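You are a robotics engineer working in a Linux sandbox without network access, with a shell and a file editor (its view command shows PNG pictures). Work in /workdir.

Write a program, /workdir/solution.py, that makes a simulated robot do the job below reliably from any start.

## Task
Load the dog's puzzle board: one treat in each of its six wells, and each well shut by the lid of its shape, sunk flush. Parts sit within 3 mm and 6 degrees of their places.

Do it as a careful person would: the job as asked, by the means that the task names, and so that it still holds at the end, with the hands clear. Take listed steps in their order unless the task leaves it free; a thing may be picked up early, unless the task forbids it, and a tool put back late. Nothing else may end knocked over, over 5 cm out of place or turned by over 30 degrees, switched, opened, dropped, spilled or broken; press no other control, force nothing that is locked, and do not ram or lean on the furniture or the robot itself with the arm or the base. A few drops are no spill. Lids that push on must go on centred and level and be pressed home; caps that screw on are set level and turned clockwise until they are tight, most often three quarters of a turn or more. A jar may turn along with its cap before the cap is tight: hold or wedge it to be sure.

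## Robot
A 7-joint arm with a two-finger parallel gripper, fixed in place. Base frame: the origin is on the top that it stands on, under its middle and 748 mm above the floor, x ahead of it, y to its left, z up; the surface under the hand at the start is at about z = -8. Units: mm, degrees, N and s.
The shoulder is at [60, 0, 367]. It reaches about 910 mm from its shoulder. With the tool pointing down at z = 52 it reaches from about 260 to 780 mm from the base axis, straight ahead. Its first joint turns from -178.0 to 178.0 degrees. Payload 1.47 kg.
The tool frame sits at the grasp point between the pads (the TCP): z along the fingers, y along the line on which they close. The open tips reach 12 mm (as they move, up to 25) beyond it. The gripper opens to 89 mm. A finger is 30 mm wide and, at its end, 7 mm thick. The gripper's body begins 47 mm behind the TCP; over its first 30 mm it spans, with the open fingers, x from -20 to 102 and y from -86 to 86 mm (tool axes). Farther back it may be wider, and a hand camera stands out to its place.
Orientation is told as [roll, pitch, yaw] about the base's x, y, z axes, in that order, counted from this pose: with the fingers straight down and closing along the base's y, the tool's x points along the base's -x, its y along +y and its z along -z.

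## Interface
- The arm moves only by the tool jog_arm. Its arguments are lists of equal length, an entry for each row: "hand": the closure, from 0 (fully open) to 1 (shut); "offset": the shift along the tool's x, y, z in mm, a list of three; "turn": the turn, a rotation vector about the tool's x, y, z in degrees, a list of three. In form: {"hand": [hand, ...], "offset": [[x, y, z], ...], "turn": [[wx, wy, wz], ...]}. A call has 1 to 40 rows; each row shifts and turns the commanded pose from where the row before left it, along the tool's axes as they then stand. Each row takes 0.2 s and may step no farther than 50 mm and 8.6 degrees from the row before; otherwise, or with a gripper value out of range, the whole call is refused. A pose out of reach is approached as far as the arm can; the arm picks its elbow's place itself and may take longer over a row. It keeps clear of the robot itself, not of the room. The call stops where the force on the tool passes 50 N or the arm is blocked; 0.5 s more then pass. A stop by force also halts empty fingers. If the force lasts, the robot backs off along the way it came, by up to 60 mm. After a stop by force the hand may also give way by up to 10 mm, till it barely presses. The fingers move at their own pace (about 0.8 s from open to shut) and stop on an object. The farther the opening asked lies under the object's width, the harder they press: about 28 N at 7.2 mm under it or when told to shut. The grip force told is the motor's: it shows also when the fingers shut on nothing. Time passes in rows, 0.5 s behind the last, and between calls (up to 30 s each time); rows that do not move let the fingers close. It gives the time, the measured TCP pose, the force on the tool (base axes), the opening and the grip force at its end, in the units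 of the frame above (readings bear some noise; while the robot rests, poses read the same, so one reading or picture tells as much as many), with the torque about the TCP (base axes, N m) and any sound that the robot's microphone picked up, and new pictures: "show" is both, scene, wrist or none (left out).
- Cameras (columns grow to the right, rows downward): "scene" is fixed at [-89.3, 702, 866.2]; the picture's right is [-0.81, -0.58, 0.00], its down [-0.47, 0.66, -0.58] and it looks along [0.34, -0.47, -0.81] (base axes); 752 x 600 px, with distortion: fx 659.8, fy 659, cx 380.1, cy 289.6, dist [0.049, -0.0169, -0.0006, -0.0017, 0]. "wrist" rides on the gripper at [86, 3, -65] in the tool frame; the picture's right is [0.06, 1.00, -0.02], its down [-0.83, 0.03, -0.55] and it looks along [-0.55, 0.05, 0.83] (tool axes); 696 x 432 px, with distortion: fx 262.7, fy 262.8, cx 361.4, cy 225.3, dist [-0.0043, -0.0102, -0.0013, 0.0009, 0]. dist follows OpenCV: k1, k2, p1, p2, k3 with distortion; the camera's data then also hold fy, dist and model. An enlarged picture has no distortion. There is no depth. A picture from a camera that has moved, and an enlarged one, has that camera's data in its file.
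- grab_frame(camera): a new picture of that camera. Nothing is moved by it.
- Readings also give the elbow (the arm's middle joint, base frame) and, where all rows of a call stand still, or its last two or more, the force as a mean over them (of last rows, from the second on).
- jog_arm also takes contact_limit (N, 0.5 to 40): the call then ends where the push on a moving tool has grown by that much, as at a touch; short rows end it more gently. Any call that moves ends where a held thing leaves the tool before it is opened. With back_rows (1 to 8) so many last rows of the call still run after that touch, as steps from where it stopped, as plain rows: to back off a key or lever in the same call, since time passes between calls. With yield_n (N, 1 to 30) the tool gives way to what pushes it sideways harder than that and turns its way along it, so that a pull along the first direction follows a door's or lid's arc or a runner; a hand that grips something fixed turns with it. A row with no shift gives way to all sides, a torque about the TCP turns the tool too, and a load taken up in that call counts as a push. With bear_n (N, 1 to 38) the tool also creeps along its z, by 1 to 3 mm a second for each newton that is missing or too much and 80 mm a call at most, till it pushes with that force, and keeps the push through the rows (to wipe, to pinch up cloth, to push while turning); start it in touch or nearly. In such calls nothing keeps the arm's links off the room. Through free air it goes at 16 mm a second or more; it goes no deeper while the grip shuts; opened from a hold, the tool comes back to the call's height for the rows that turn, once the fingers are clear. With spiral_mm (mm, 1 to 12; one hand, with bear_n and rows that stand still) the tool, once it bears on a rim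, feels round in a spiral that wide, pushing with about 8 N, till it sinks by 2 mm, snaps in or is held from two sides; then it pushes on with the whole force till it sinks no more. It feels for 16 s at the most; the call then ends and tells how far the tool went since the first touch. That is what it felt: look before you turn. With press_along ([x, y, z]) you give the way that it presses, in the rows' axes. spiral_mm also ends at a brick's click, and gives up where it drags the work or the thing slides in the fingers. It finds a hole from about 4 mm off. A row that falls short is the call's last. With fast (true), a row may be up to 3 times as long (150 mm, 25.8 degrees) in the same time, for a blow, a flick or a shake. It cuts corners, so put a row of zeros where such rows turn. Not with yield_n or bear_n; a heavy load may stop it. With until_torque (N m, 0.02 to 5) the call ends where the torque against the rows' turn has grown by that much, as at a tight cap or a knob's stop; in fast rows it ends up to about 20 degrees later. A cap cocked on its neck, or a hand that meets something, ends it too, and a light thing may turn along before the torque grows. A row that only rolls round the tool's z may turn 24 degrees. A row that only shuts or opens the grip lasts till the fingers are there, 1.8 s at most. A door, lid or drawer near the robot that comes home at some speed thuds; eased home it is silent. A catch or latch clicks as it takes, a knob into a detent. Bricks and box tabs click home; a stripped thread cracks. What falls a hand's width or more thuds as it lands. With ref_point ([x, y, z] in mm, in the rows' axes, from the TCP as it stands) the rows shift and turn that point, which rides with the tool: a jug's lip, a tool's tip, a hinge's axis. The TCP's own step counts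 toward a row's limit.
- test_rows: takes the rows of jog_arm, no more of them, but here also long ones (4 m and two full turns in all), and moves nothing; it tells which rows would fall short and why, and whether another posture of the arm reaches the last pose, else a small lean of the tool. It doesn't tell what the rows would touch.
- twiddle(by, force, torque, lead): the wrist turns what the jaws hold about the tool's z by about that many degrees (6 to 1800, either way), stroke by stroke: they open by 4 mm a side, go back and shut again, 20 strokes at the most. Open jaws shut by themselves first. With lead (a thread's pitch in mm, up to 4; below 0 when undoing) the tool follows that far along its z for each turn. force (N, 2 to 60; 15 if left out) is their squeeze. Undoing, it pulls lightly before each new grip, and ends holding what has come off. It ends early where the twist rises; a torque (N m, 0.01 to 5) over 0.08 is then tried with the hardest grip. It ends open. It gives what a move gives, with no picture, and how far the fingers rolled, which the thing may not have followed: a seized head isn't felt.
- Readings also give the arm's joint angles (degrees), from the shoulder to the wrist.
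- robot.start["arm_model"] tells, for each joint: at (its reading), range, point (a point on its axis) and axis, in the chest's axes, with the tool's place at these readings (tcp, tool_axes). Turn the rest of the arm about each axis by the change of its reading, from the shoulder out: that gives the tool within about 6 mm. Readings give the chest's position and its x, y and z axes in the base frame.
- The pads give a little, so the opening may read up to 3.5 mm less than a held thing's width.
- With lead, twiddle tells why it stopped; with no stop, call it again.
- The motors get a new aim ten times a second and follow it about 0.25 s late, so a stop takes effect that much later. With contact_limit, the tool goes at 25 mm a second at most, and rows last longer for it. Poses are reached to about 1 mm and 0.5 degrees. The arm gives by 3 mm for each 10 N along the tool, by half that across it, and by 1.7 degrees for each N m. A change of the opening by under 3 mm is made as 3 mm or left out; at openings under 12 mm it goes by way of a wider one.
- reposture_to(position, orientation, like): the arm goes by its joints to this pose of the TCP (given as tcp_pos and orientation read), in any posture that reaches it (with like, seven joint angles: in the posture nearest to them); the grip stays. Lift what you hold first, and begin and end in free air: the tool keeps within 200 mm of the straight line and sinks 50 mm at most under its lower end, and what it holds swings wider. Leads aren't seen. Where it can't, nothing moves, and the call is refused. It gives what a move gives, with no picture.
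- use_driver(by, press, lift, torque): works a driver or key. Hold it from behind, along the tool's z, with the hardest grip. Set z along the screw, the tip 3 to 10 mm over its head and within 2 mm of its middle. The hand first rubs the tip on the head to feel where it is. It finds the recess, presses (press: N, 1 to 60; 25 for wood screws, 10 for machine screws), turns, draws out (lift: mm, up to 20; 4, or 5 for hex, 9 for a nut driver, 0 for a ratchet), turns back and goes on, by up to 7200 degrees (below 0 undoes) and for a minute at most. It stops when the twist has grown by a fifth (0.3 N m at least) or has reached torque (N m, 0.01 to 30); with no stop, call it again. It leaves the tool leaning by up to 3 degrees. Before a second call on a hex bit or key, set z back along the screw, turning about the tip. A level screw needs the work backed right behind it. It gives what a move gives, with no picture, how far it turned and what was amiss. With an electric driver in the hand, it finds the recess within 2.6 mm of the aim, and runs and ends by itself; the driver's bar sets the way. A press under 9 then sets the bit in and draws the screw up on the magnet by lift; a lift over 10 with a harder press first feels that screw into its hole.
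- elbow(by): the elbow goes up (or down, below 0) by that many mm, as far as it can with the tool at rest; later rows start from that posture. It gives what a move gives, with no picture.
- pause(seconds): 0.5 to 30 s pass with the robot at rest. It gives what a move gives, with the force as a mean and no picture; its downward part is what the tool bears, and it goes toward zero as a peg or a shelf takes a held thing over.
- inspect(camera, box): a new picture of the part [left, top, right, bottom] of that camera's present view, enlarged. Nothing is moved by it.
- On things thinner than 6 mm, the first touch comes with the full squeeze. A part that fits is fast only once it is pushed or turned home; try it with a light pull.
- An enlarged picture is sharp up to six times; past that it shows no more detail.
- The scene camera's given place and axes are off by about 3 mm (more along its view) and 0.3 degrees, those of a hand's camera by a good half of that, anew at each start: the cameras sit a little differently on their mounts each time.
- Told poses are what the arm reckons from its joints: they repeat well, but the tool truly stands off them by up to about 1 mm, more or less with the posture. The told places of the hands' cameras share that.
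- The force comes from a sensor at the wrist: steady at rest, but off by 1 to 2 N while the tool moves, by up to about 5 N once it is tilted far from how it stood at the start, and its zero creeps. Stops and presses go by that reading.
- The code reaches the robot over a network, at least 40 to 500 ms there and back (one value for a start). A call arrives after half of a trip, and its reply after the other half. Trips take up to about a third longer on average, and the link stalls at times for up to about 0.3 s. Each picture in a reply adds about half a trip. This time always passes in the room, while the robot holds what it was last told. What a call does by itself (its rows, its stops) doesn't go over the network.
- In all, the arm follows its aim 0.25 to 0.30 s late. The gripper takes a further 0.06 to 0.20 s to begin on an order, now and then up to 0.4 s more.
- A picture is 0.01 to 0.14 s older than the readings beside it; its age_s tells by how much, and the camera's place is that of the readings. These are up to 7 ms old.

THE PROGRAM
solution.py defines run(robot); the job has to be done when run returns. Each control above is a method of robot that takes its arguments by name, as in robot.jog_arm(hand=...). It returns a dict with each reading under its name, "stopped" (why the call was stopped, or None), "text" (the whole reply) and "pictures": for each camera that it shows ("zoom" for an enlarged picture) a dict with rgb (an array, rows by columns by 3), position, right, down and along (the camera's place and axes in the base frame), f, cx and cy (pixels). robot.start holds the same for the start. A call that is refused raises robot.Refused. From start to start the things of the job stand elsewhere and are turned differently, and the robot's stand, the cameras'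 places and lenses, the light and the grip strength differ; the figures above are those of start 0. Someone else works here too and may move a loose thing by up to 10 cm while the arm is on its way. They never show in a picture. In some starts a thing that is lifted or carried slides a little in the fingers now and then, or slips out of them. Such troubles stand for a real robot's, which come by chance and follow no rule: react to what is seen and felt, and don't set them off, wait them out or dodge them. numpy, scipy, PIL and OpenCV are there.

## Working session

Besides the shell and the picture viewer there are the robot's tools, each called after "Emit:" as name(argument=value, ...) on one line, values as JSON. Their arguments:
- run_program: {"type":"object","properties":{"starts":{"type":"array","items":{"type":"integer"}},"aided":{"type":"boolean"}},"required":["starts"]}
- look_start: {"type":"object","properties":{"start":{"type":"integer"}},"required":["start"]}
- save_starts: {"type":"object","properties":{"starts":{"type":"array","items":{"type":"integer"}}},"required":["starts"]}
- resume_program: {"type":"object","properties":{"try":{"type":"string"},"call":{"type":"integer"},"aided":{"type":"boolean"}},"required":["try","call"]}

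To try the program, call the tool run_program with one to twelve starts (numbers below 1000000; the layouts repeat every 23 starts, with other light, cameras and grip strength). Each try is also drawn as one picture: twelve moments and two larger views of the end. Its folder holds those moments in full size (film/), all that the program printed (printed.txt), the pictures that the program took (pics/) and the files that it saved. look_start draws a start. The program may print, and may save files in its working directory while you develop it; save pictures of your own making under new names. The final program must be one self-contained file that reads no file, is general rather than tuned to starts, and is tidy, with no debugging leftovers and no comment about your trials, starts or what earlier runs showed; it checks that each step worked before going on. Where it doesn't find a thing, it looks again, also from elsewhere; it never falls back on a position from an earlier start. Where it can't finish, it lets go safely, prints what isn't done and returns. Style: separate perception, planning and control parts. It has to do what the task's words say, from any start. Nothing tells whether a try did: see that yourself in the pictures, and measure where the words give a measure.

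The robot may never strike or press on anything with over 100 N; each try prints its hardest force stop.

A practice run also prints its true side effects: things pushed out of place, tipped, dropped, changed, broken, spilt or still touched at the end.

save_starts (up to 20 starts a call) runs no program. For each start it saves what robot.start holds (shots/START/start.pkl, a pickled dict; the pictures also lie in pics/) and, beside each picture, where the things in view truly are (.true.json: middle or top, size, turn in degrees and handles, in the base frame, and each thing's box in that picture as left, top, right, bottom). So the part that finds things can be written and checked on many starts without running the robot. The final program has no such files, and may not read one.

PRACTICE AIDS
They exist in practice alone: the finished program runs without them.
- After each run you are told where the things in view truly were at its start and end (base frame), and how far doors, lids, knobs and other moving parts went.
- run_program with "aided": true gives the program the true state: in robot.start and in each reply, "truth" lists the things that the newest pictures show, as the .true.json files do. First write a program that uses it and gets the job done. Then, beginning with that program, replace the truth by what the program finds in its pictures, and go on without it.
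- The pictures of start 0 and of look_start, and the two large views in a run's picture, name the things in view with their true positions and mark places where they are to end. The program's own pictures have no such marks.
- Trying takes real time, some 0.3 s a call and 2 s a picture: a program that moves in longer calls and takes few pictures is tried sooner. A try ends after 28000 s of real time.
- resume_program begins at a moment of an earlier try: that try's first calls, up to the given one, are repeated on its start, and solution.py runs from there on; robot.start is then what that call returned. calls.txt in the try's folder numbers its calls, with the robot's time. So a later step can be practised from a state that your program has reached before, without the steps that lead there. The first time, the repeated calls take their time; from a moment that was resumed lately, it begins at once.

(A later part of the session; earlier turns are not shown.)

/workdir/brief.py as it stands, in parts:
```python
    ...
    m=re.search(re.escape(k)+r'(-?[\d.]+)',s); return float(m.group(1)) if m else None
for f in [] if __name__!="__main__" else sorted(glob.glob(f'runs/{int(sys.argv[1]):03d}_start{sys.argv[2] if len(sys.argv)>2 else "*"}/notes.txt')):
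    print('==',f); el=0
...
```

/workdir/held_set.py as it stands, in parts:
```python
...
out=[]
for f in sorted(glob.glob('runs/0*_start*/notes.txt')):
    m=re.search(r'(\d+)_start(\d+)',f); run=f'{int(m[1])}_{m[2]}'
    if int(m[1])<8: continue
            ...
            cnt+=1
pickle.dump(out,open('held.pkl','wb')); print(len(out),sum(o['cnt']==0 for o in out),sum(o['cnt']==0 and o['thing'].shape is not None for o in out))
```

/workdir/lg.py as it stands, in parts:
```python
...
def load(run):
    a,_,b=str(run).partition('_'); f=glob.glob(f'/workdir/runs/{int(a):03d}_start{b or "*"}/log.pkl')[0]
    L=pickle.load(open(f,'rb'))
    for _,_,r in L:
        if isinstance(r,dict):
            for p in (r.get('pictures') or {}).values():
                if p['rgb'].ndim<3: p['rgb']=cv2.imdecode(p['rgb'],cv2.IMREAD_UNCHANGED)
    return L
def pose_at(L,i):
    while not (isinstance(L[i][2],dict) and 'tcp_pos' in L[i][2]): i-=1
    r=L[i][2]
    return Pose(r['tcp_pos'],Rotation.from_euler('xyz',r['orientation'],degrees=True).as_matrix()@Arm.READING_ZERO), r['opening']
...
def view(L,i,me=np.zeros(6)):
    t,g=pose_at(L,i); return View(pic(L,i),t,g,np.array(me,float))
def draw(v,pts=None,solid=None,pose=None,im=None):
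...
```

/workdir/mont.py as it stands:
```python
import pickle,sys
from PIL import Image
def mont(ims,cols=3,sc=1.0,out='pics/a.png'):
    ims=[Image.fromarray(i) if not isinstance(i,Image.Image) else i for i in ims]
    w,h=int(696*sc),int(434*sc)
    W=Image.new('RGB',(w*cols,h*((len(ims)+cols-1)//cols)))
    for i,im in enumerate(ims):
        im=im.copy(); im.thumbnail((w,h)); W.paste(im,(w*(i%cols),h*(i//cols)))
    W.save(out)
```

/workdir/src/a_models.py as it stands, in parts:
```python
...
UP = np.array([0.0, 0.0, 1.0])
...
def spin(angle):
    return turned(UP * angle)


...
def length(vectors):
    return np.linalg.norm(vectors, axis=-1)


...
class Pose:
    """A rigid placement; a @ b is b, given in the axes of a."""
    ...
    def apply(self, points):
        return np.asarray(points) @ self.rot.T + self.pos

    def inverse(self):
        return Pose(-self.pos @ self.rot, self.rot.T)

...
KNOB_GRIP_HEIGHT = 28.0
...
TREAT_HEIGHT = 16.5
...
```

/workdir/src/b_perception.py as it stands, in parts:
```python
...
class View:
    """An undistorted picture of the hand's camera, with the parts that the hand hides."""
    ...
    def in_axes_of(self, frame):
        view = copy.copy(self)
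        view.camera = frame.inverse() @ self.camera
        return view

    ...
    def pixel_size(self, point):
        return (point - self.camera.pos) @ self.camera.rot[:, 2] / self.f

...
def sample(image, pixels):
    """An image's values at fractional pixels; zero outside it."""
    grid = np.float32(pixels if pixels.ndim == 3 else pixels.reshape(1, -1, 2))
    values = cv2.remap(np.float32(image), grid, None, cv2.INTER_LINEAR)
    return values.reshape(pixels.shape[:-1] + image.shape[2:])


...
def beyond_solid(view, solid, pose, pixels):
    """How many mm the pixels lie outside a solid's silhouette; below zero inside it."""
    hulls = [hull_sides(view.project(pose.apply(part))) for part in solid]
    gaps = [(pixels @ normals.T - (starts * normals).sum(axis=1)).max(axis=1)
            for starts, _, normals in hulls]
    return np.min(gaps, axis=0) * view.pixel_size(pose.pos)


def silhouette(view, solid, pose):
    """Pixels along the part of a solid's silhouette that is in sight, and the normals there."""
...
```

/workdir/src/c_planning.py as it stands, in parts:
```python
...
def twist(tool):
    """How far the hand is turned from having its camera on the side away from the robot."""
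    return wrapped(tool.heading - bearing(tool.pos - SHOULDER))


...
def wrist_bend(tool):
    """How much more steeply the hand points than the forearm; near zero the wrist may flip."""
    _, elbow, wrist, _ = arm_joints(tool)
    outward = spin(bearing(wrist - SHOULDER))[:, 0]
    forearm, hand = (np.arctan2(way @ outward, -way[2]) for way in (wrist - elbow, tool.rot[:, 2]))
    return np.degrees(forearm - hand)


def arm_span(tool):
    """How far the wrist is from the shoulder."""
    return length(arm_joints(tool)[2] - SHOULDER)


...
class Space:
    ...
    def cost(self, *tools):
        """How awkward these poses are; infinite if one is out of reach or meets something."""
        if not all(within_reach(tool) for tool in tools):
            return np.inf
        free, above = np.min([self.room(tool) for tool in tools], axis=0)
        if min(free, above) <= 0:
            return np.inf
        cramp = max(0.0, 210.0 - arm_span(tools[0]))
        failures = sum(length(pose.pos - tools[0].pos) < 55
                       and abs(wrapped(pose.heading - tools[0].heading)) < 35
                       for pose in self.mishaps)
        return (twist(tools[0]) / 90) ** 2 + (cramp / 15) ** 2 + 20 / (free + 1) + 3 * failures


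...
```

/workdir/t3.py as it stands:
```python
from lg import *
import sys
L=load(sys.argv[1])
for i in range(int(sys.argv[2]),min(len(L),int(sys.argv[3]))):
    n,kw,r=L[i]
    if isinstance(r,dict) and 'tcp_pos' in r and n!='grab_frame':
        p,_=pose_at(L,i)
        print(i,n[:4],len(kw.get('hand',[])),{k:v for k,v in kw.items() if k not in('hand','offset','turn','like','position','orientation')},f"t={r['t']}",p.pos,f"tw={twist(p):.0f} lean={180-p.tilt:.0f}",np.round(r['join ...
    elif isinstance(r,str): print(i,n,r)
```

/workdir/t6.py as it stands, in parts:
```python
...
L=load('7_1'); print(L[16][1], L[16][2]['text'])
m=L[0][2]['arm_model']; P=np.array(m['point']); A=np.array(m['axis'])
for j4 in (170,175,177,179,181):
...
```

View /workdir/pics/a.png

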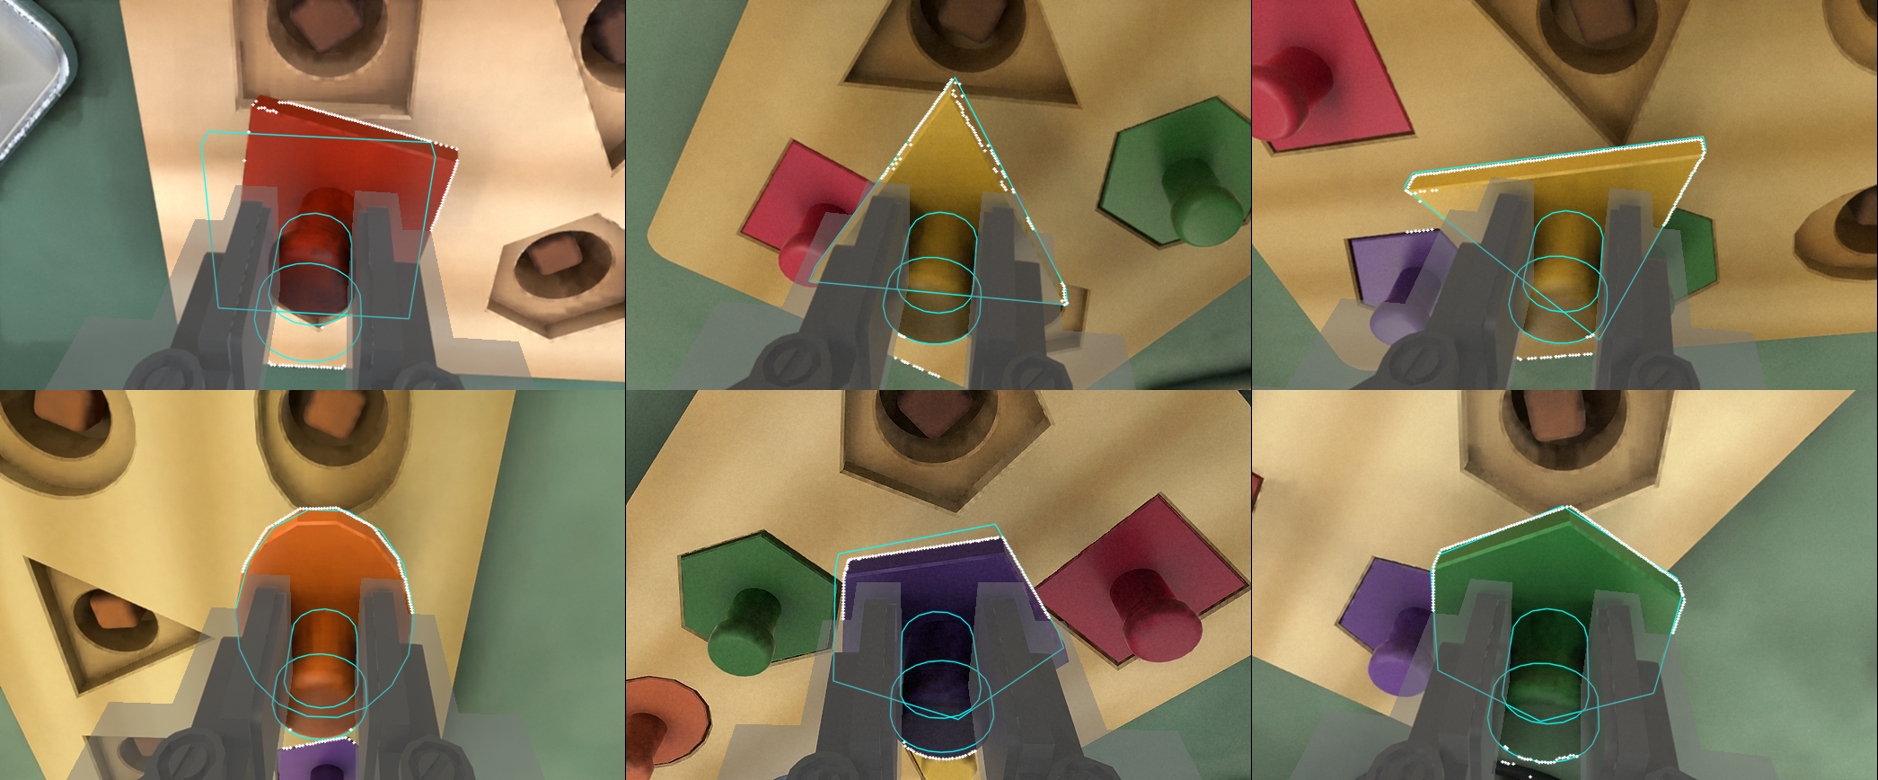

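```bash
cd /workdir && python3 t3.py 14_34 250 265; grep "^\[25[0-9] " runs/014_start34/notes.txt | grep "recog\|map" | cut -c1-200; cat > t8.py <<'E'
from lg import *
import re
rows=[]
for f in sorted(glob.glob('runs/0*_start*/notes.txt')):
    m=re.search(r'(\d+)_start(\d+)',f); run=f'{int(m[1])}_{m[2]}'
    if int(m[1])<8: continue
    L=pickle.load(open(f.replace('notes.txt','log.pkl'),'rb'))
    for i,(n,kw,r) in enumerate(L):
        if n=='jog_arm' and isinstance(r,dict):
            p,_=pose_at(L,i)
            if arm_span(p)>600 or 'out of reach' in r['text']: print(run,i,p.pos.astype(int),f"span {arm_span(p):.0f} tw {twist(p):.0f} lean {180-p.tilt:.0f} bend {wrist_bend(p):.0f}",np.int32(r['joint angles']),'SHORT' if 'out of reach' in r['text'] else '')
print(L[0][2]['arm_model'])
E
python3 t8.py
```

```text
250 jog_ 2 {} t=438.3 [256.7 139.4 111.7] tw=34 lean=9 [ 21  -8  18 169  -5  26 -26] [ 62  18 664] 26.8 [-0.1, 0.1, -0.7] 
252 jog_ 17 {} t=443.4 [730.1 248.8 130.7] tw=32 lean=24 [  5  52  17  83   3  27 -42] [319  38 509] 88.8 [0.6, 0.1, -0.2] 
255 jog_ 18 {} t=447.2 [735.2 272.6 109.2] tw=78 lean=4 [ 17  80  15  25 -11  75 -77] [340 102 366] 35.2 [0.3, 0.3, -0.4] 
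256 jog_ 1 {} t=448.2 [735.1 272.3 124.8] tw=78 lean=4 [ 18  78  12  26  -8  75 -77] [340 102 377] 35.2 [0.0, -0.2, 0.1] 
257 jog_ 16 {} t=453.0 [342.7  74.2 272.6] tw=52 lean=24 [-10 -42  11 165  38  54 -90] [-95  37 617] 88.8 [0.8, -0.1, 0.0] 
260 jog_ 15 {} t=457.6 [732.9 249.4 131.3] tw=32 lean=24 [ 13  51   7  82  18  29 -50] [313  64 511] 88.8 [0.3, 0.1, -0.1] 
263 jog_ 18 {} t=461.4 [737.  270.3 109.6] tw=76 lean=5 [ 19  82   6  22  -1  76 -78] [339 102 358] 35.2 [0.2, 0.4, -0.4] 
264 jog_ 1 {} t=462.4 [737.5 270.9 125.7] tw=76 lean=5 [ 19  79   6  25   0  76 -78] [339 101 373] 35.2 [-0.1, 0.2, 0.3] 
[253 t=443] map L[(762,293)] T[]
[254 t=443] recognise square [763.   293.29  -2.25] h=66.9 tilt=0.0 ERR [ 0.   -0.71 -1.57] -0.1 truetilt 0 agreement=1.00 misfit=0.03 next=0
[259 t=453] map L[(762,293)] T[]
8_1 229 [ 718 -221   78] span 619 tw 7 lean 0 bend 70 [-19  64   0  58   0  57  -7] 
8_1 231 [ 718 -222   60] span 621 tw 7 lean 0 bend 69 [-19  66   0  56   0  55  -7] 
8_1 232 [ 718 -219   27] span 625 tw 7 lean 0 bend 67 [-18  71   0  54   0  54  -6] 
8_1 233 [ 718 -219   27] span 625 tw 7 lean 0 bend 67 [-18  71   0  54   0  54  -6] 
8_1 234 [ 718 -219   75] span 620 tw 7 lean 0 bend 70 [-18  65   0  57   0  57  -6] 
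8_1 253 [841  35  34] span 618 tw -1 lean 28 bend 32 [ 4 74 -3 58  5 19 -2] 
8_1 254 [841  35  34] span 618 tw -1 lean 28 bend 32 [ 4 74 -3 58  5 19 -2] 
8_1 255 [841  35  82] span 608 tw -1 lean 28 bend 34 [ 4 67 -3 63  5 21 -2] 
8_2 237 [733 206  77] span 630 tw 9 lean 0 bend 74 [  9  69  15  50 -16  62  -2] 
8_2 239 [732 205  59] span 631 tw 9 lean 0 bend 72 [  9  71  15  49 -16  60  -2] 
8_2 240 [733 205  29] span 635 tw 9 lean 0 bend 71 [ 10  76  15  46 -16  59  -3] 
8_2 241 [733 206  29] span 634 tw 9 lean 0 bend 70 [ 10  75  15  47 -16  58  -3] 
8_2 242 [733 206  77] span 629 tw 9 lean 0 bend 73 [  9  69  15  51 -16  61  -2] 
8_2 259 [ 785 -194   62] span 603 tw 0 lean 20 bend 40 [-19  65   5  66  -8  27   3] 
8_2 260 [ 798 -197   33] span 622 tw 1 lean 20 bend 43 [-18  73   5  55  -7  30   3] 
8_2 261 [ 798 -198   33] span 622 tw 1 lean 20 bend 43 [-18  73   5  55  -7  30   2] 
8_2 262 [ 797 -198   80] span 614 tw 1 lean 20 bend 45 [-18  66   5  60  -7  32   2] 
8_7 153 [732 -10  34] span 603 tw 15 lean 0 bend 62 [  6  65 -11  65  13  50 -22] 
8_7 154 [732 -10  35] span 604 tw 16 lean 0 bend 62 [  6  65 -11  65  13  50 -22] 
8_7 193 [685 261  81] span 605 tw -27 lean 0 bend 67 [25 60 -4 65  4 54 24] 
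8_7 195 [686 262  64] span 606 tw -27 lean 0 bend 66 [25 62 -4 64  4 53 24] 
8_7 196 [685 262  33] span 610 tw -27 lean 0 bend 64 [25 66 -4 62  4 51 24] 
8_7 197 [686 262  33] span 610 tw -27 lean 0 bend 64 [25 66 -4 62  4 51 24] 
8_7 198 [685 262  81] span 605 tw -27 lean 0 bend 67 [25 60 -4 65  4 54 24] 
8_7 214 [776 263  83] span 612 tw -2 lean 20 bend 45 [23 66 -4 61  5 32  0] 
8_7 216 [782 264  66] span 620 tw -2 lean 20 bend 45 [22 70 -4 57  5 32  0] 
8_7 217 [792 269  39] span 636 tw -2 lean 20 bend 48 [22 78 -4 46  4 35  1] 
8_7 218 [792 270  40] span 636 tw -2 lean 20 bend 48 [22 78 -4 46  4 35  1] 
8_7 219 [791 269  87] span 628 tw -2 lean 20 bend 50 [23 70 -4 52  4 37  1] 
8_7 243 [824 123 131] span 606 tw -0 lean 24 bend 43 [14 61 -8 64 11 30 -5] 
8_7 248 [852 121  61] span 608 tw -4 lean 40 bend 15 [14 73 -7 63 13  2 -3] 
8_7 249 [872 122  38] span 633 tw -4 lean 40 bend 21 [ 14  84 -10  47  13   9   0] 
8_7 250 [872 122  38] span 633 tw -4 lean 40 bend 21 [ 14  84 -10  47  13   9   0] 
8_7 251 [872 122  87] span 621 tw -4 lean 40 bend 22 [15 75 -9 56 13  9 -1] 
8_8 279 [274 717  35] span 606 tw 0 lean 20 bend 39 [76 69 -5 64  8 26 -4] 
8_8 280 [274 716  35] span 605 tw 0 lean 20 bend 39 [76 69 -5 65  8 26 -5] 
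9_1 224 [ 711 -237   77] span 621 tw -93 lean 20 bend 71 [-22  66  -6  55  29  62  72] 
9_1 226 [ 714 -232   60] span 623 tw -93 lean 20 bend 70 [-22  69  -6  54  29  61  72] 
9_1 227 [ 718 -222   32] span 625 tw -95 lean 20 bend 67 [-21  72  -5  52  30  58  73] 
9_1 228 [ 718 -222   32] span 625 tw -95 lean 20 bend 67 [-21  72  -5  53  30  58  73] 
9_1 229 [ 718 -222   80] span 619 tw -95 lean 20 bend 70 [-21  66  -6  56  29  60  74] 
9_1 246 [842  35  34] span 619 tw -1 lean 28 bend 32 [  0  75   5  58 -12  19   8] 
9_1 247 [842  35  34] span 619 tw -1 lean 28 bend 32 [ -1  75   5  58 -12  19   8] 
9_1 248 [841  35  81] span 608 tw -1 lean 28 bend 33 [ -1  67   5  63 -12  21   8] 
9_10 212 [ 364 -645   84] span 633 tw 99 lean 10 bend 73 [-71  72  23  46 -35  65 -82] 
9_10 214 [ 361 -647   66] span 635 tw 99 lean 10 bend 72 [-71  74  22  45 -35  64 -83] 
9_10 215 [ 357 -651   36] span 640 tw 100 lean 10 bend 72 [-70  79  21  41 -35  63 -84] 
9_10 216 [ 357 -651   37] span 640 tw 100 lean 10 bend 72 [-70  79  21  40 -35  63 -84] 
9_10 217 [ 356 -650   84] span 634 tw 100 lean 10 bend 74 [-71  72  22  46 -34  65 -84] 
9_10 231 [ 623 -514   83] span 612 tw 4 lean 20 bend 45 [-57  69  26  60 -34  36  11] 
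9_10 233 [ 628 -518   66] span 620 tw 3 lean 20 bend 45 [-56  73  25  55 -34  36  10] 
9_10 234 [ 636 -524   37] span 636 tw 3 lean 20 bend 48 [-53  81  25  44 -32  38   8] 
9_10 235 [ 636 -525   37] span 636 tw 3 lean 20 bend 48 [-53  81  25  44 -32  38   8] 
9_10 236 [ 636 -524   85] span 628 tw 3 lean 20 bend 50 [-54  74  25  50 -32  40   9] 
9_4 187 [734 180  74] span 625 tw -0 lean 0 bend 72 [ 23  68 -17  53  18  60  -7] 
9_4 189 [734 180  56] span 626 tw 0 lean 0 bend 70 [ 23  70 -16  52  18  58  -7] 
9_4 190 [735 178  25] span 630 tw 1 lean 0 bend 69 [ 22  74 -16  50  18  57  -7] 
9_4 191 [735 178  25] span 629 tw 0 lean 0 bend 68 [ 22  74 -16  50  18  57  -7] 
9_4 192 [734 178  73] span 623 tw 0 lean 0 bend 71 [ 23  67 -16  54  17  59  -7] 
9_4 245 [751 308  74] span 607 tw -2 lean 20 bend 43 [22 65  2 64 -5 30  5] 
9_4 247 [756 310  56] span 616 tw -1 lean 20 bend 44 [22 69  3 59 -5 30  4] 
9_4 248 [766 314  29] span 632 tw -1 lean 20 bend 46 [22 77  3 49 -5 33  3] 
9_4 249 [766 314  29] span 632 tw -1 lean 20 bend 46 [22 77  3 49 -5 33  3] 
9_4 250 [766 314  77] span 624 tw -1 lean 20 bend 48 [22 70  3 55 -5 35  4] 
14_26 329 [762 230  73] span 606 tw -143 lean 20 bend 48 [ 13  64   3  64  15  36 128] 
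14_26 331 [767 235  58] span 614 tw -144 lean 20 bend 48 [ 14  68   3  60  15  37 128] 
14_26 332 [772 242  26] span 625 tw -145 lean 20 bend 48 [ 14  74   3  53  15  36 129] 
14_26 333 [772 242  27] span 625 tw -145 lean 20 bend 48 [ 14  74   3  53  15  36 129] 
14_26 334 [771 242  74] span 617 tw -145 lean 20 bend 50 [ 14  67   2  59  15  38 130] 
14_30 164 [732  -9  32] span 603 tw 0 lean 0 bend 62 [-5 64  7 66 -8 49  4] 
14_30 165 [732  -9  32] span 603 tw 0 lean 0 bend 62 [-5 64  7 66 -8 49  4] 
14_30 262 [685 262  81] span 605 tw -27 lean 0 bend 67 [ 32  61 -16  65  17  55  18] 
14_30 264 [685 262  62] span 606 tw -27 lean 0 bend 66 [ 32  63 -15  64  17  54  18] 
14_30 265 [685 261  32] span 608 tw -27 lean 0 bend 63 [ 31  67 -15  63  18  51  18] 
14_30 266 [685 261  32] span 608 tw -27 lean 0 bend 63 [ 31  67 -15  63  18  51  18] 
14_30 267 [685 262  80] span 604 tw -27 lean 0 bend 66 [ 32  61 -15  65  17  55  18] 
14_32 254 [750 205  75] span 627 tw 119 lean 10 bend 67 [  11   69   15   51  -28   57 -103] 
14_32 256 [753 202  59] span 631 tw 119 lean 10 bend 67 [  11   72   15   49  -28   56 -103] 
14_32 257 [757 199  29] span 637 tw 119 lean 10 bend 66 [  12   78   14   43  -28   56 -104] 
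14_32 258 [757 199  29] span 639 tw 119 lean 10 bend 67 [  12   78   14   42  -27   57 -105] 
14_32 259 [757 198  77] span 632 tw 119 lean 10 bend 69 [  11   71   15   47  -27   59 -105] 
14_32 271 [733 126  75] span 611 tw 9 lean 0 bend 67 [-12  71  44  60 -47  64   9] 
14_32 273 [734 125  57] span 612 tw 9 lean 0 bend 66 [-11  73  43  59 -47  63   9] 
14_32 274 [733 125  25] span 616 tw 9 lean 0 bend 64 [-10  77  41  57 -48  60   9] 
14_32 275 [733 125  25] span 616 tw 9 lean 0 bend 64 [-10  77  41  57 -48  60   9] 
14_32 276 [733 126  73] span 610 tw 9 lean 0 bend 67 [-13  72  45  60 -48  64  10] 
14_34 192 [712 172  63] span 602 tw -41 lean 0 bend 64 [17 61 -3 67  3 51 39] 
14_34 193 [713 173  32] span 606 tw -41 lean 0 bend 62 [17 65 -3 65  4 49 39] 
14_34 194 [713 173  32] span 606 tw -41 lean 0 bend 62 [17 65 -3 65  4 49 39] 
14_34 195 [713 173  81] span 601 tw -41 lean 0 bend 66 [17 59 -3 67  3 53 39] 
14_34 212 [674 371  83] span 627 tw 116 lean 10 bend 68 [  23   69   21   51  -33   60 -100] 
14_34 214 [678 370  65] span 631 tw 117 lean 10 bend 68 [  24   72   21   48  -33   59 -100] 
14_34 215 [684 366  36] span 637 tw 117 lean 10 bend 67 [  24   78   20   43  -33   58 -101] 
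14_34 216 [684 366  36] span 637 tw 117 lean 10 bend 67 [  24   78   20   43  -33   58 -101] 
14_34 217 [685 366  84] span 632 tw 117 lean 10 bend 70 [  23   71   20   47  -33   61 -101] 
14_34 233 [518 501  84] span 634 tw -49 lean 10 bend 83 [42 69  7 47  0 70 46] 
14_34 235 [515 501  65] span 632 tw -50 lean 10 bend 80 [42 70  7 49  0 67 46] 
14_34 236 [510 501  35] span 632 tw -50 lean 10 bend 78 [42 73  7 49  0 64 46] 
14_34 237 [510 502  35] span 632 tw -50 lean 10 bend 77 [42 72  7 49  0 64 46] 
14_34 238 [509 501  83] span 627 tw -50 lean 10 bend 80 [42 66  7 52  0 67 47] 
14_34 255 [735 272 109] span 649 tw 78 lean 4 bend 87 [ 17  80  15  24 -11  74 -76] SHORT
14_34 256 [735 272 124] span 648 tw 78 lean 4 bend 87 [ 17  78  12  26  -8  75 -77] 
14_34 263 [737 270 109] span 649 tw 76 lean 5 bend 87 [ 19  81   6  22  -1  75 -77] SHORT
14_34 264 [737 270 125] span 649 tw 76 lean 5 bend 89 [ 19  78   5  24   0  75 -77] 
14_34 273 [768 196 109] span 649 tw -50 lean 4 bend 84 [ 20  81 -22  23  20  73  47] SHORT
14_34 274 [768 196 124] span 648 tw -50 lean 4 bend 85 [ 20  79 -21  24  19  74  47] 
14_34 281 [754 236 115] span 649 tw -78 lean 11 bend 86 [ 25  80 -16  24   5  73  80] SHORT
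14_34 282 [755 236 127] span 648 tw -78 lean 11 bend 86 [ 25  78 -13  26   1  73  81] 
14_34 289 [758 215 109] span 649 tw -72 lean 5 bend 87 [20 79 -7 26  3 73 73] SHORT
14_34 290 [757 215 124] span 648 tw -72 lean 5 bend 87 [20 77 -7 27  3 74 73] 
14_34 297 [757 215 110] span 649 tw -75 lean 4 bend 88 [19 81 -3 22  0 75 76] SHORT
14_34 298 [757 215 124] span 649 tw -75 lean 4 bend 87 [19 78 -4 25  0 74 76] 
{'at': [77.85, -48.79, -63.89, 130.12, -43.21, 80.03, -146.54], 'range': [[-175.0, 175.0], [-116.0, 118.0], [-175.0, 175.0], [-3.0, 181.0], [-175.0, 175.0], [-95.0, 178.0], [-175.0, 175.0]], 'point': [[60.0, 0.0, 0.0], [60.0, 0.0, 0.0], [13.6, -215.5, 193.1], [62.9, -210.5, 210.4], [381.2, -62.3, 207.4], [381.2, -62.3, 207.4], [444.6, -20.0, 110.5]], 'axis': [[0.0, 0.0, 1.0], [-0.9776, 0.2104, 0.0], [-0.1583, -0.7355, 0.6588], [-0.3058, 0.6709, 0.6755], [0.82, 0.5462, -0.1712], [-0.5542, 0.8324, 0.0013], [0.0009, 0.0022, -1.0]], 'slides': [False, False, False, False, False, False, False], 'tcp': [444.7, -19.7, -39.3], 'tool_axes': [[-1.0, -0.0034, -0.0009], [-0.0034, 1.0, 0.0022], [0.0009, 0.0022, -1.0]]}
```

```bash
cd /workdir && cat > h1.py <<'E'
from lg import *
import sys,time
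P=dict(g0=0.08,base=0.4,inner=1,pw=1.0,sp=0.003)
def pivot(th): return UP*(KNOB_GRIP_HEIGHT if th.shape else TREAT_HEIGHT-4)*th.scale
def nudged(th,change):
    p=Pose(pivot(th)); return replace(th,pose=(th.pose@p).nudged(change)@p.inverse())
def edge_strengths(view,thing,offsets,outer):
    pixels,normals=silhouette(view,thing.solid,thing.pose)
    if outer is not None:
        keep=beyond_solid(view,outer.solid,thing.pose,pixels)<-1.0; pixels,normals=pixels[keep],normals[keep]
    if len(pixels)==0: return np.zeros((0,len(offsets))),np.zeros((0,6)),np.zeros((0,len(offsets),2))
    across=normals/view.pixel_size(thing.pose.pos)
    lines=pixels[:,None]+offsets[:,None]*across[:,None]
    along=(across[:,::-1]*(1,-1))[:,None]
    rgb=np.mean([sample(view.rgb,lines+s*along) for s in np.linspace(-0.8,0.8,7)],axis=0)
    slopes=length(ndimage.gaussian_filter1d(np.log(rgb+12),2.5,axis=1,order=1,mode='nearest'))/0.1
    unlike=length(-np.diff(rgb,axis=2)/(rgb.mean(axis=2,keepdims=True)+10)-thing.colour)
    leaving=ndimage.gaussian_filter1d(unlike,5,axis=1,order=1,mode='nearest')*12.5
    peaks=(slopes==ndimage.maximum_filter1d(slopes,11,axis=1))&(ndimage.minimum_filter1d(sample(view.clear,lines),15,axis=1)>0.99)
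    st=np.clip(slopes/P['g0']-1,0,2)/2*peaks
    if outer is None: st*=np.clip(P['base']+leaving/0.25,0,1)
    else: st*=P['base']
    base=beyond_solid(view,thing.solid,thing.pose,pixels)
    rates=np.array([base-beyond_solid(view,thing.solid,nudged(thing,s).pose,pixels) for s in np.eye(6)*0.1]).T*10
    return st,rates,lines
def track(view,thing,spread,reaches=(14,3)):
    total=np.zeros(6); guess=thing; spread=np.array(spread,float)
    for reach in reaches:
        offsets=np.arange(-reach,reach,0.1)
        parts=[edge_strengths(view,thing,offsets,None)]; n0=len(parts[0][0])
        if thing.shape and P['inner']: parts.append(edge_strengths(view,replace(thing,sunk=True),offsets,thing))
        st,rates,lines=(np.concatenate(x) for x in zip(*parts))
        nearest=ndimage.distance_transform_edt(st<0.15,sampling=(1e4,1),return_distances=False,return_indices=True)[1]
        rows=np.arange(len(st))
        ch=np.random.default_rng(0).normal(size=(300,6))*spread*np.linspace(0,reach/8,300)[:,None]
        stiff=P['pw']/spread**2
        for tol in (2,2,1.5,1,1,.7,.5,.5,.5):
            ex=ch@rates.T
            idx=nearest[rows,np.clip(np.int32((ex+reach)/0.1+.5),0,len(offsets)-1)]
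            w=st[rows,idx]/(1+((offsets[idx]-ex)/tol)**2)**2
            A=(w[:,None]*rates.T)@rates+np.diag(stiff)
            ch=np.linalg.solve(A,((w*offsets[idx])@rates-stiff*total)[...,None])[...,0]
        sc=w.mean(axis=1)-P['sp']*(((ch+total)/spread)**2).sum(axis=1)
        b=sc.argmax(); total=total+ch[b]; thing=nudged(guess,total)
    return thing,np.mean(w[b,:n0]>0.1),w[b].mean(),total,lines[rows,idx[b]][w[b]>0.1]
def err(h,th):
    o=replace(th,pose=h['tool']@th.pose); t=h['truth']
    pts=np.vstack(o.solid); mid=(pts.max(0)+pts.min(0))/2; mid[2]=pts[:,2].max()/2; per=o.shape.period if o.shape else 90
    k=round((t['yaw']-o.pose.heading)/per)*per
    return np.r_[o.pose.apply(spin(k)@mid)-t['centre'],(o.pose.heading+k-t['yaw'])*(per>20),o.pose.tilt-t['tilt']]
SP=(4,0.7,4,4,6,6)
if __name__=='__main__':
    for a in sys.argv[2:]: k,v=a.split('='); P[k]=float(v)
    H=[h for h in pickle.load(open('held.pkl','rb')) if (h['thing'].shape is not None)==(sys.argv[1]=='lid')]
    rng=np.random.default_rng(1); E=[]; D=[]; A=[]; t0=time.time()
    for h in H:
        v=View(h['pic'],h['tool'],h['gap'],h['me']).in_axes_of(h['tool'])
        th,a,s,tot,_=track(v,h['thing'],SP); e=err(h,th); E.append(e); A.append(a)
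        nm=th.shape.name if th.shape else 'treat'
        if abs(e[:3]).max()>2 or abs(e[3:]).max()>2.5 or a<.7: print(h['run'],h['n'],nm,f'a={a:.2f} s={s:.2f}',e,tot)
        for j in range(3):
            g=nudged(th,rng.normal(size=6)*(3,0.3,4,3,5,5))
            t2,a2,s2,_,_=track(v,g,SP); d=th.pose.inverse()@t2.pose; D.append([length(d.pos),d.tilt,abs(d.heading)*(nm!='round')])
            if D[-1][0]>2 or D[-1][1]>3.5: print('   pert',h['run'],h['n'],nm,f'a={a2:.2f} s={s2:.2f}/{s:.2f}',np.array(D[-1]))
    print('mean',np.mean(E,0),'sd',np.std(E,0),'pert 50/90/99',np.percentile(D,[50,90,99],axis=0).T.round(2).tolist(),'agree',np.percentile(A,[0,5,50]),f'{(time.time()-t0)/len(H)/4:.2f}s')
E
OMP_NUM_THREADS=1 python3 h1.py lid | tail -40
```

```text
   pert 14_26 244 oval a=0.93 s=0.55/0.74 [1.51 4.46 4.41]
   pert 14_30 246 triangular a=0.79 s=0.48/0.58 [4.53 0.36 0.06]
   pert 14_30 309 triangular a=0.75 s=0.59/0.67 [5.75 5.33 3.45]
   pert 14_32 209 round a=0.77 s=0.53/0.74 [3.44 3.03 0.  ]
mean [-0.71 -0.12 -0.65 -0.02  0.26] sd [0.61 0.55 0.49 0.46 0.46] pert 50/90/99 [[0.12, 0.33, 1.88], [0.42, 1.14, 3.04], [0.11, 0.57, 2.53]] agree [0.94 0.96 1.  ] 0.06s
```

```bash
cd /workdir && export OMP_NUM_THREADS=1; (python3 h1.py treat | tail -25) & (for o in inner=0 pw=2 g0=0.05; do echo $o; python3 h1.py lid $o | tail -12; done > /tmp/o2); wait; cat /tmp/o2
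```

```text
   pert 14_34 55 treat a=1.00 s=0.89/0.93 [1.4 6.9 2.8]
   pert 14_34 55 treat a=1.00 s=0.91/0.93 [1.45 8.53 3.76]
   pert 14_34 55 treat a=1.00 s=0.92/0.93 [3.84 9.25 5.36]
   pert 14_34 77 treat a=1.00 s=0.86/0.95 [0.74 3.85 0.46]
   pert 14_34 77 treat a=0.97 s=0.85/0.95 [1.09 6.2  3.92]
   pert 14_34 96 treat a=1.00 s=0.93/0.94 [0.7  7.53 0.28]
   pert 14_34 96 treat a=1.00 s=0.94/0.94 [3.41 9.42 3.26]
   pert 14_34 115 treat a=0.85 s=0.54/0.56 [1.71 3.88 1.66]
   pert 14_34 115 treat a=0.76 s=0.47/0.56 [2.8  3.39 6.72]
   pert 14_34 135 treat a=0.97 s=0.86/0.97 [1.3  5.74 2.6 ]
   pert 14_34 135 treat a=1.00 s=0.92/0.97 [1.58 6.11 1.66]
   pert 14_34 135 treat a=0.95 s=0.67/0.97 [1.72 6.25 6.57]
   pert 14_534 34 treat a=1.00 s=0.94/0.96 [0.43 4.52 4.88]
   pert 14_534 34 treat a=1.00 s=0.95/0.96 [0.84 6.04 2.87]
   pert 14_534 52 treat a=1.00 s=0.91/0.96 [0.89 4.24 3.49]
   pert 14_534 52 treat a=1.00 s=0.74/0.96 [3.55 5.71 2.57]
   pert 14_534 69 treat a=1.00 s=0.82/0.94 [1.77 9.03 8.81]
   pert 14_534 69 treat a=1.00 s=0.84/0.94 [1.61 3.82 4.52]
   pert 14_534 86 treat a=1.00 s=0.94/0.98 [0.3  4.04 5.04]
   pert 14_534 86 treat a=1.00 s=0.78/0.98 [1.42 4.22 5.34]
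   pert 14_534 103 treat a=1.00 s=0.92/0.91 [1.32 6.03 0.84]
   pert 14_534 103 treat a=0.94 s=0.81/0.91 [1.3 5.7 2.5]
   pert 14_534 121 treat a=0.97 s=0.81/0.94 [0.54 5.85 4.4 ]
   pert 14_534 121 treat a=1.00 s=0.97/0.94 [0.63 4.43 0.89]
mean [-0.27  0.05 -0.05  0.1   0.13] sd [0.96 0.52 0.99 0.39 0.88] pert 50/90/99 [[1.21, 2.9, 8.96], [4.52, 8.39, 14.98], [1.98, 5.1, 7.93]] agree [0.3  0.94 1.  ] 0.02s
inner=0
   pert 14_26 244 oval a=0.92 s=0.70/0.93 [1.48 4.19 4.73]
   pert 14_30 246 triangular a=0.77 s=0.64/0.81 [5.29 0.27 0.04]
   pert 14_30 297 triangular a=0.93 s=0.79/0.83 [0.89 4.23 1.18]
   pert 14_30 309 triangular a=0.95 s=0.81/0.81 [1.32 6.14 1.8 ]
   pert 14_30 315 triangular a=0.92 s=0.77/0.80 [1.09 4.67 0.94]
   pert 14_30 315 triangular a=0.95 s=0.79/0.80 [0.95 3.77 0.16]
   pert 14_30 315 triangular a=0.94 s=0.78/0.80 [2.42 9.4  3.06]
   pert 14_30 321 triangular a=0.94 s=0.79/0.81 [2.59 9.67 3.26]
   pert 14_30 327 triangular a=0.92 s=0.77/0.81 [1.39 5.13 0.04]
   pert 14_32 209 round a=0.77 s=0.64/0.94 [3.63 4.42 0.  ]
   pert 14_534 163 square a=1.00 s=0.94/0.99 [0.87 3.57 0.05]
mean [-0.67 -0.09 -0.56 -0.05  0.54] sd [0.59 0.52 0.45 0.49 0.74] pert 50/90/99 [[0.19, 0.75, 4.87], [0.83, 2.62, 6.97], [0.15, 0.66, 3.1]] agree [0.96 0.97 1.  ] 0.04s
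pw=2
   pert 14_120 249 pentagonal a=0.71 s=0.51/0.75 [8.   1.58 0.66]
   pert 14_26 213 oval a=0.94 s=0.54/0.69 [1.29 4.31 2.92]
   pert 14_26 244 oval a=0.85 s=0.48/0.72 [2.24 5.6  7.48]
   pert 14_30 218 triangular a=0.95 s=0.56/0.56 [0.86 3.98 0.46]
   pert 14_30 224 triangular a=0.95 s=0.48/0.58 [1.2  4.89 1.22]
   pert 14_30 235 triangular a=0.77 s=0.46/0.54 [7.78 0.5  0.11]
   pert 14_30 246 triangular a=0.78 s=0.48/0.58 [5.15 0.42 0.03]
   pert 14_30 309 triangular a=0.76 s=0.59/0.67 [6.97 6.31 4.15]
   pert 14_30 315 triangular a=0.95 s=0.64/0.66 [1.1  3.65 1.44]
   pert 14_30 321 triangular a=0.93 s=0.62/0.67 [ 3.73 11.16  4.25]
   pert 14_32 209 round a=0.75 s=0.50/0.74 [4.51 4.03 0.  ]
mean [-0.71 -0.12 -0.65 -0.05  0.22] sd [0.61 0.54 0.48 0.51 0.5 ] pert 50/90/99 [[0.2, 0.65, 5.5], [0.7, 1.85, 6.57], [0.18, 0.87, 4.06]] agree [0.94 0.96 1.  ] 0.06s
g0=0.05
   pert 14_120 183 square a=1.00 s=0.61/0.76 [ 3.01 12.23  0.03]
   pert 14_26 244 oval a=0.94 s=0.54/0.74 [1.59 4.8  4.46]
   pert 14_30 246 triangular a=0.79 s=0.49/0.59 [5.52 0.33 0.05]
   pert 14_30 309 triangular a=0.79 s=0.61/0.68 [5.43 4.95 3.18]
   pert 14_32 209 round a=0.77 s=0.52/0.74 [4.03 3.34 0.  ]
mean [-0.71 -0.12 -0.65 -0.02  0.26] sd [0.61 0.54 0.48 0.45 0.46] pert 50/90/99 [[0.12, 0.32, 3.2], [0.43, 1.11, 3.62], [0.1, 0.55, 2.74]] agree [0.89 0.97 1.  ] 0.06s
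```

```bash
cd /workdir && export OMP_NUM_THREADS=1; python3 h1.py treat > /tmp/o1; grep -v "  pert" /tmp/o1; grep "  pert" /tmp/o1 | awk -F'[][]' '{split($2,a," "); if (a[1]>4.5) print}' | head -20
cat > t8.py <<'E'
from h1 import *
H=[h for h in pickle.load(open('held.pkl','rb')) if h['thing'].shape is None]
R=[]
for h in H:
    v=View(h['pic'],h['tool'],h['gap'],h['me']).in_axes_of(h['tool'])
    th,a,s,tot,pts=track(v,h['thing'],SP); e=err(h,th)
    im=draw(v,pts,th.solid,th.pose); im[~v.clear]=im[~v.clear]//2+60
    R.append((-abs(e[:3]).max()-3*(1-a),im))
R.sort(key=lambda r:r[0]); mont([r[1] for r in R[:4]+R[-2:]],3,0.8)
E
python3 t8.py
```

```text
9_11 147 treat a=1.00 s=0.93 [-1.22 -0.42 -1.23 -1.85 -8.09] [-1.15  0.09  1.13 -0.95  0.01  1.65]
9_5 57 treat a=0.67 s=0.50 [-0.24 -0.02 -0.03  0.25  0.1 ] [-0.32  0.06  0.04 -0.2  -0.01  0.05]
9_5 151 treat a=0.30 s=0.13 [ 8.1   2.5  -8.37  0.42  1.52] [ 8.46  0.    8.22  0.16  1.68 -0.41]
mean [-0.27  0.05 -0.05  0.1   0.13] sd [0.96 0.52 0.99 0.39 0.88] pert 50/90/99 [[1.21, 2.9, 8.96], [4.52, 8.39, 14.98], [1.98, 5.1, 7.93]] agree [0.3  0.94 1.  ] 0.02s
   pert 8_2 35 treat a=1.00 s=0.91/0.97 [10.58 17.64  2.26]
   pert 9_1 112 treat a=0.52 s=0.47/0.54 [7.36 5.88 2.32]
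   pert 9_10 82 treat a=1.00 s=0.92/0.96 [ 6.56 11.2   5.24]
   pert 9_4 91 treat a=0.73 s=0.55/0.71 [6.89 4.34 1.38]
   pert 9_5 126 treat a=0.73 s=0.47/0.65 [7.52 4.77 0.48]
   pert 9_5 151 treat a=0.27 s=0.19/0.13 [9.24 1.29 0.84]
   pert 9_5 151 treat a=0.29 s=0.14/0.13 [ 8.98 10.43  5.54]
   pert 14_258 54 treat a=0.54 s=0.46/0.71 [8.84 5.63 4.94]
   pert 14_29 64 treat a=1.00 s=0.88/0.97 [ 5.34 12.35  5.69]
   pert 14_29 81 treat a=1.00 s=0.84/0.85 [ 7.26 15.04  2.46]
   pert 14_29 115 treat a=1.00 s=0.92/0.96 [ 8.05 15.47  2.17]
   pert 14_30 74 treat a=0.25 s=0.09/0.41 [11.4  11.55  2.31]
   pert 14_30 74 treat a=0.61 s=0.24/0.41 [6.33 6.02 0.39]
   pert 14_30 125 treat a=1.00 s=0.95/0.98 [ 8.45 15.65  0.15]
```

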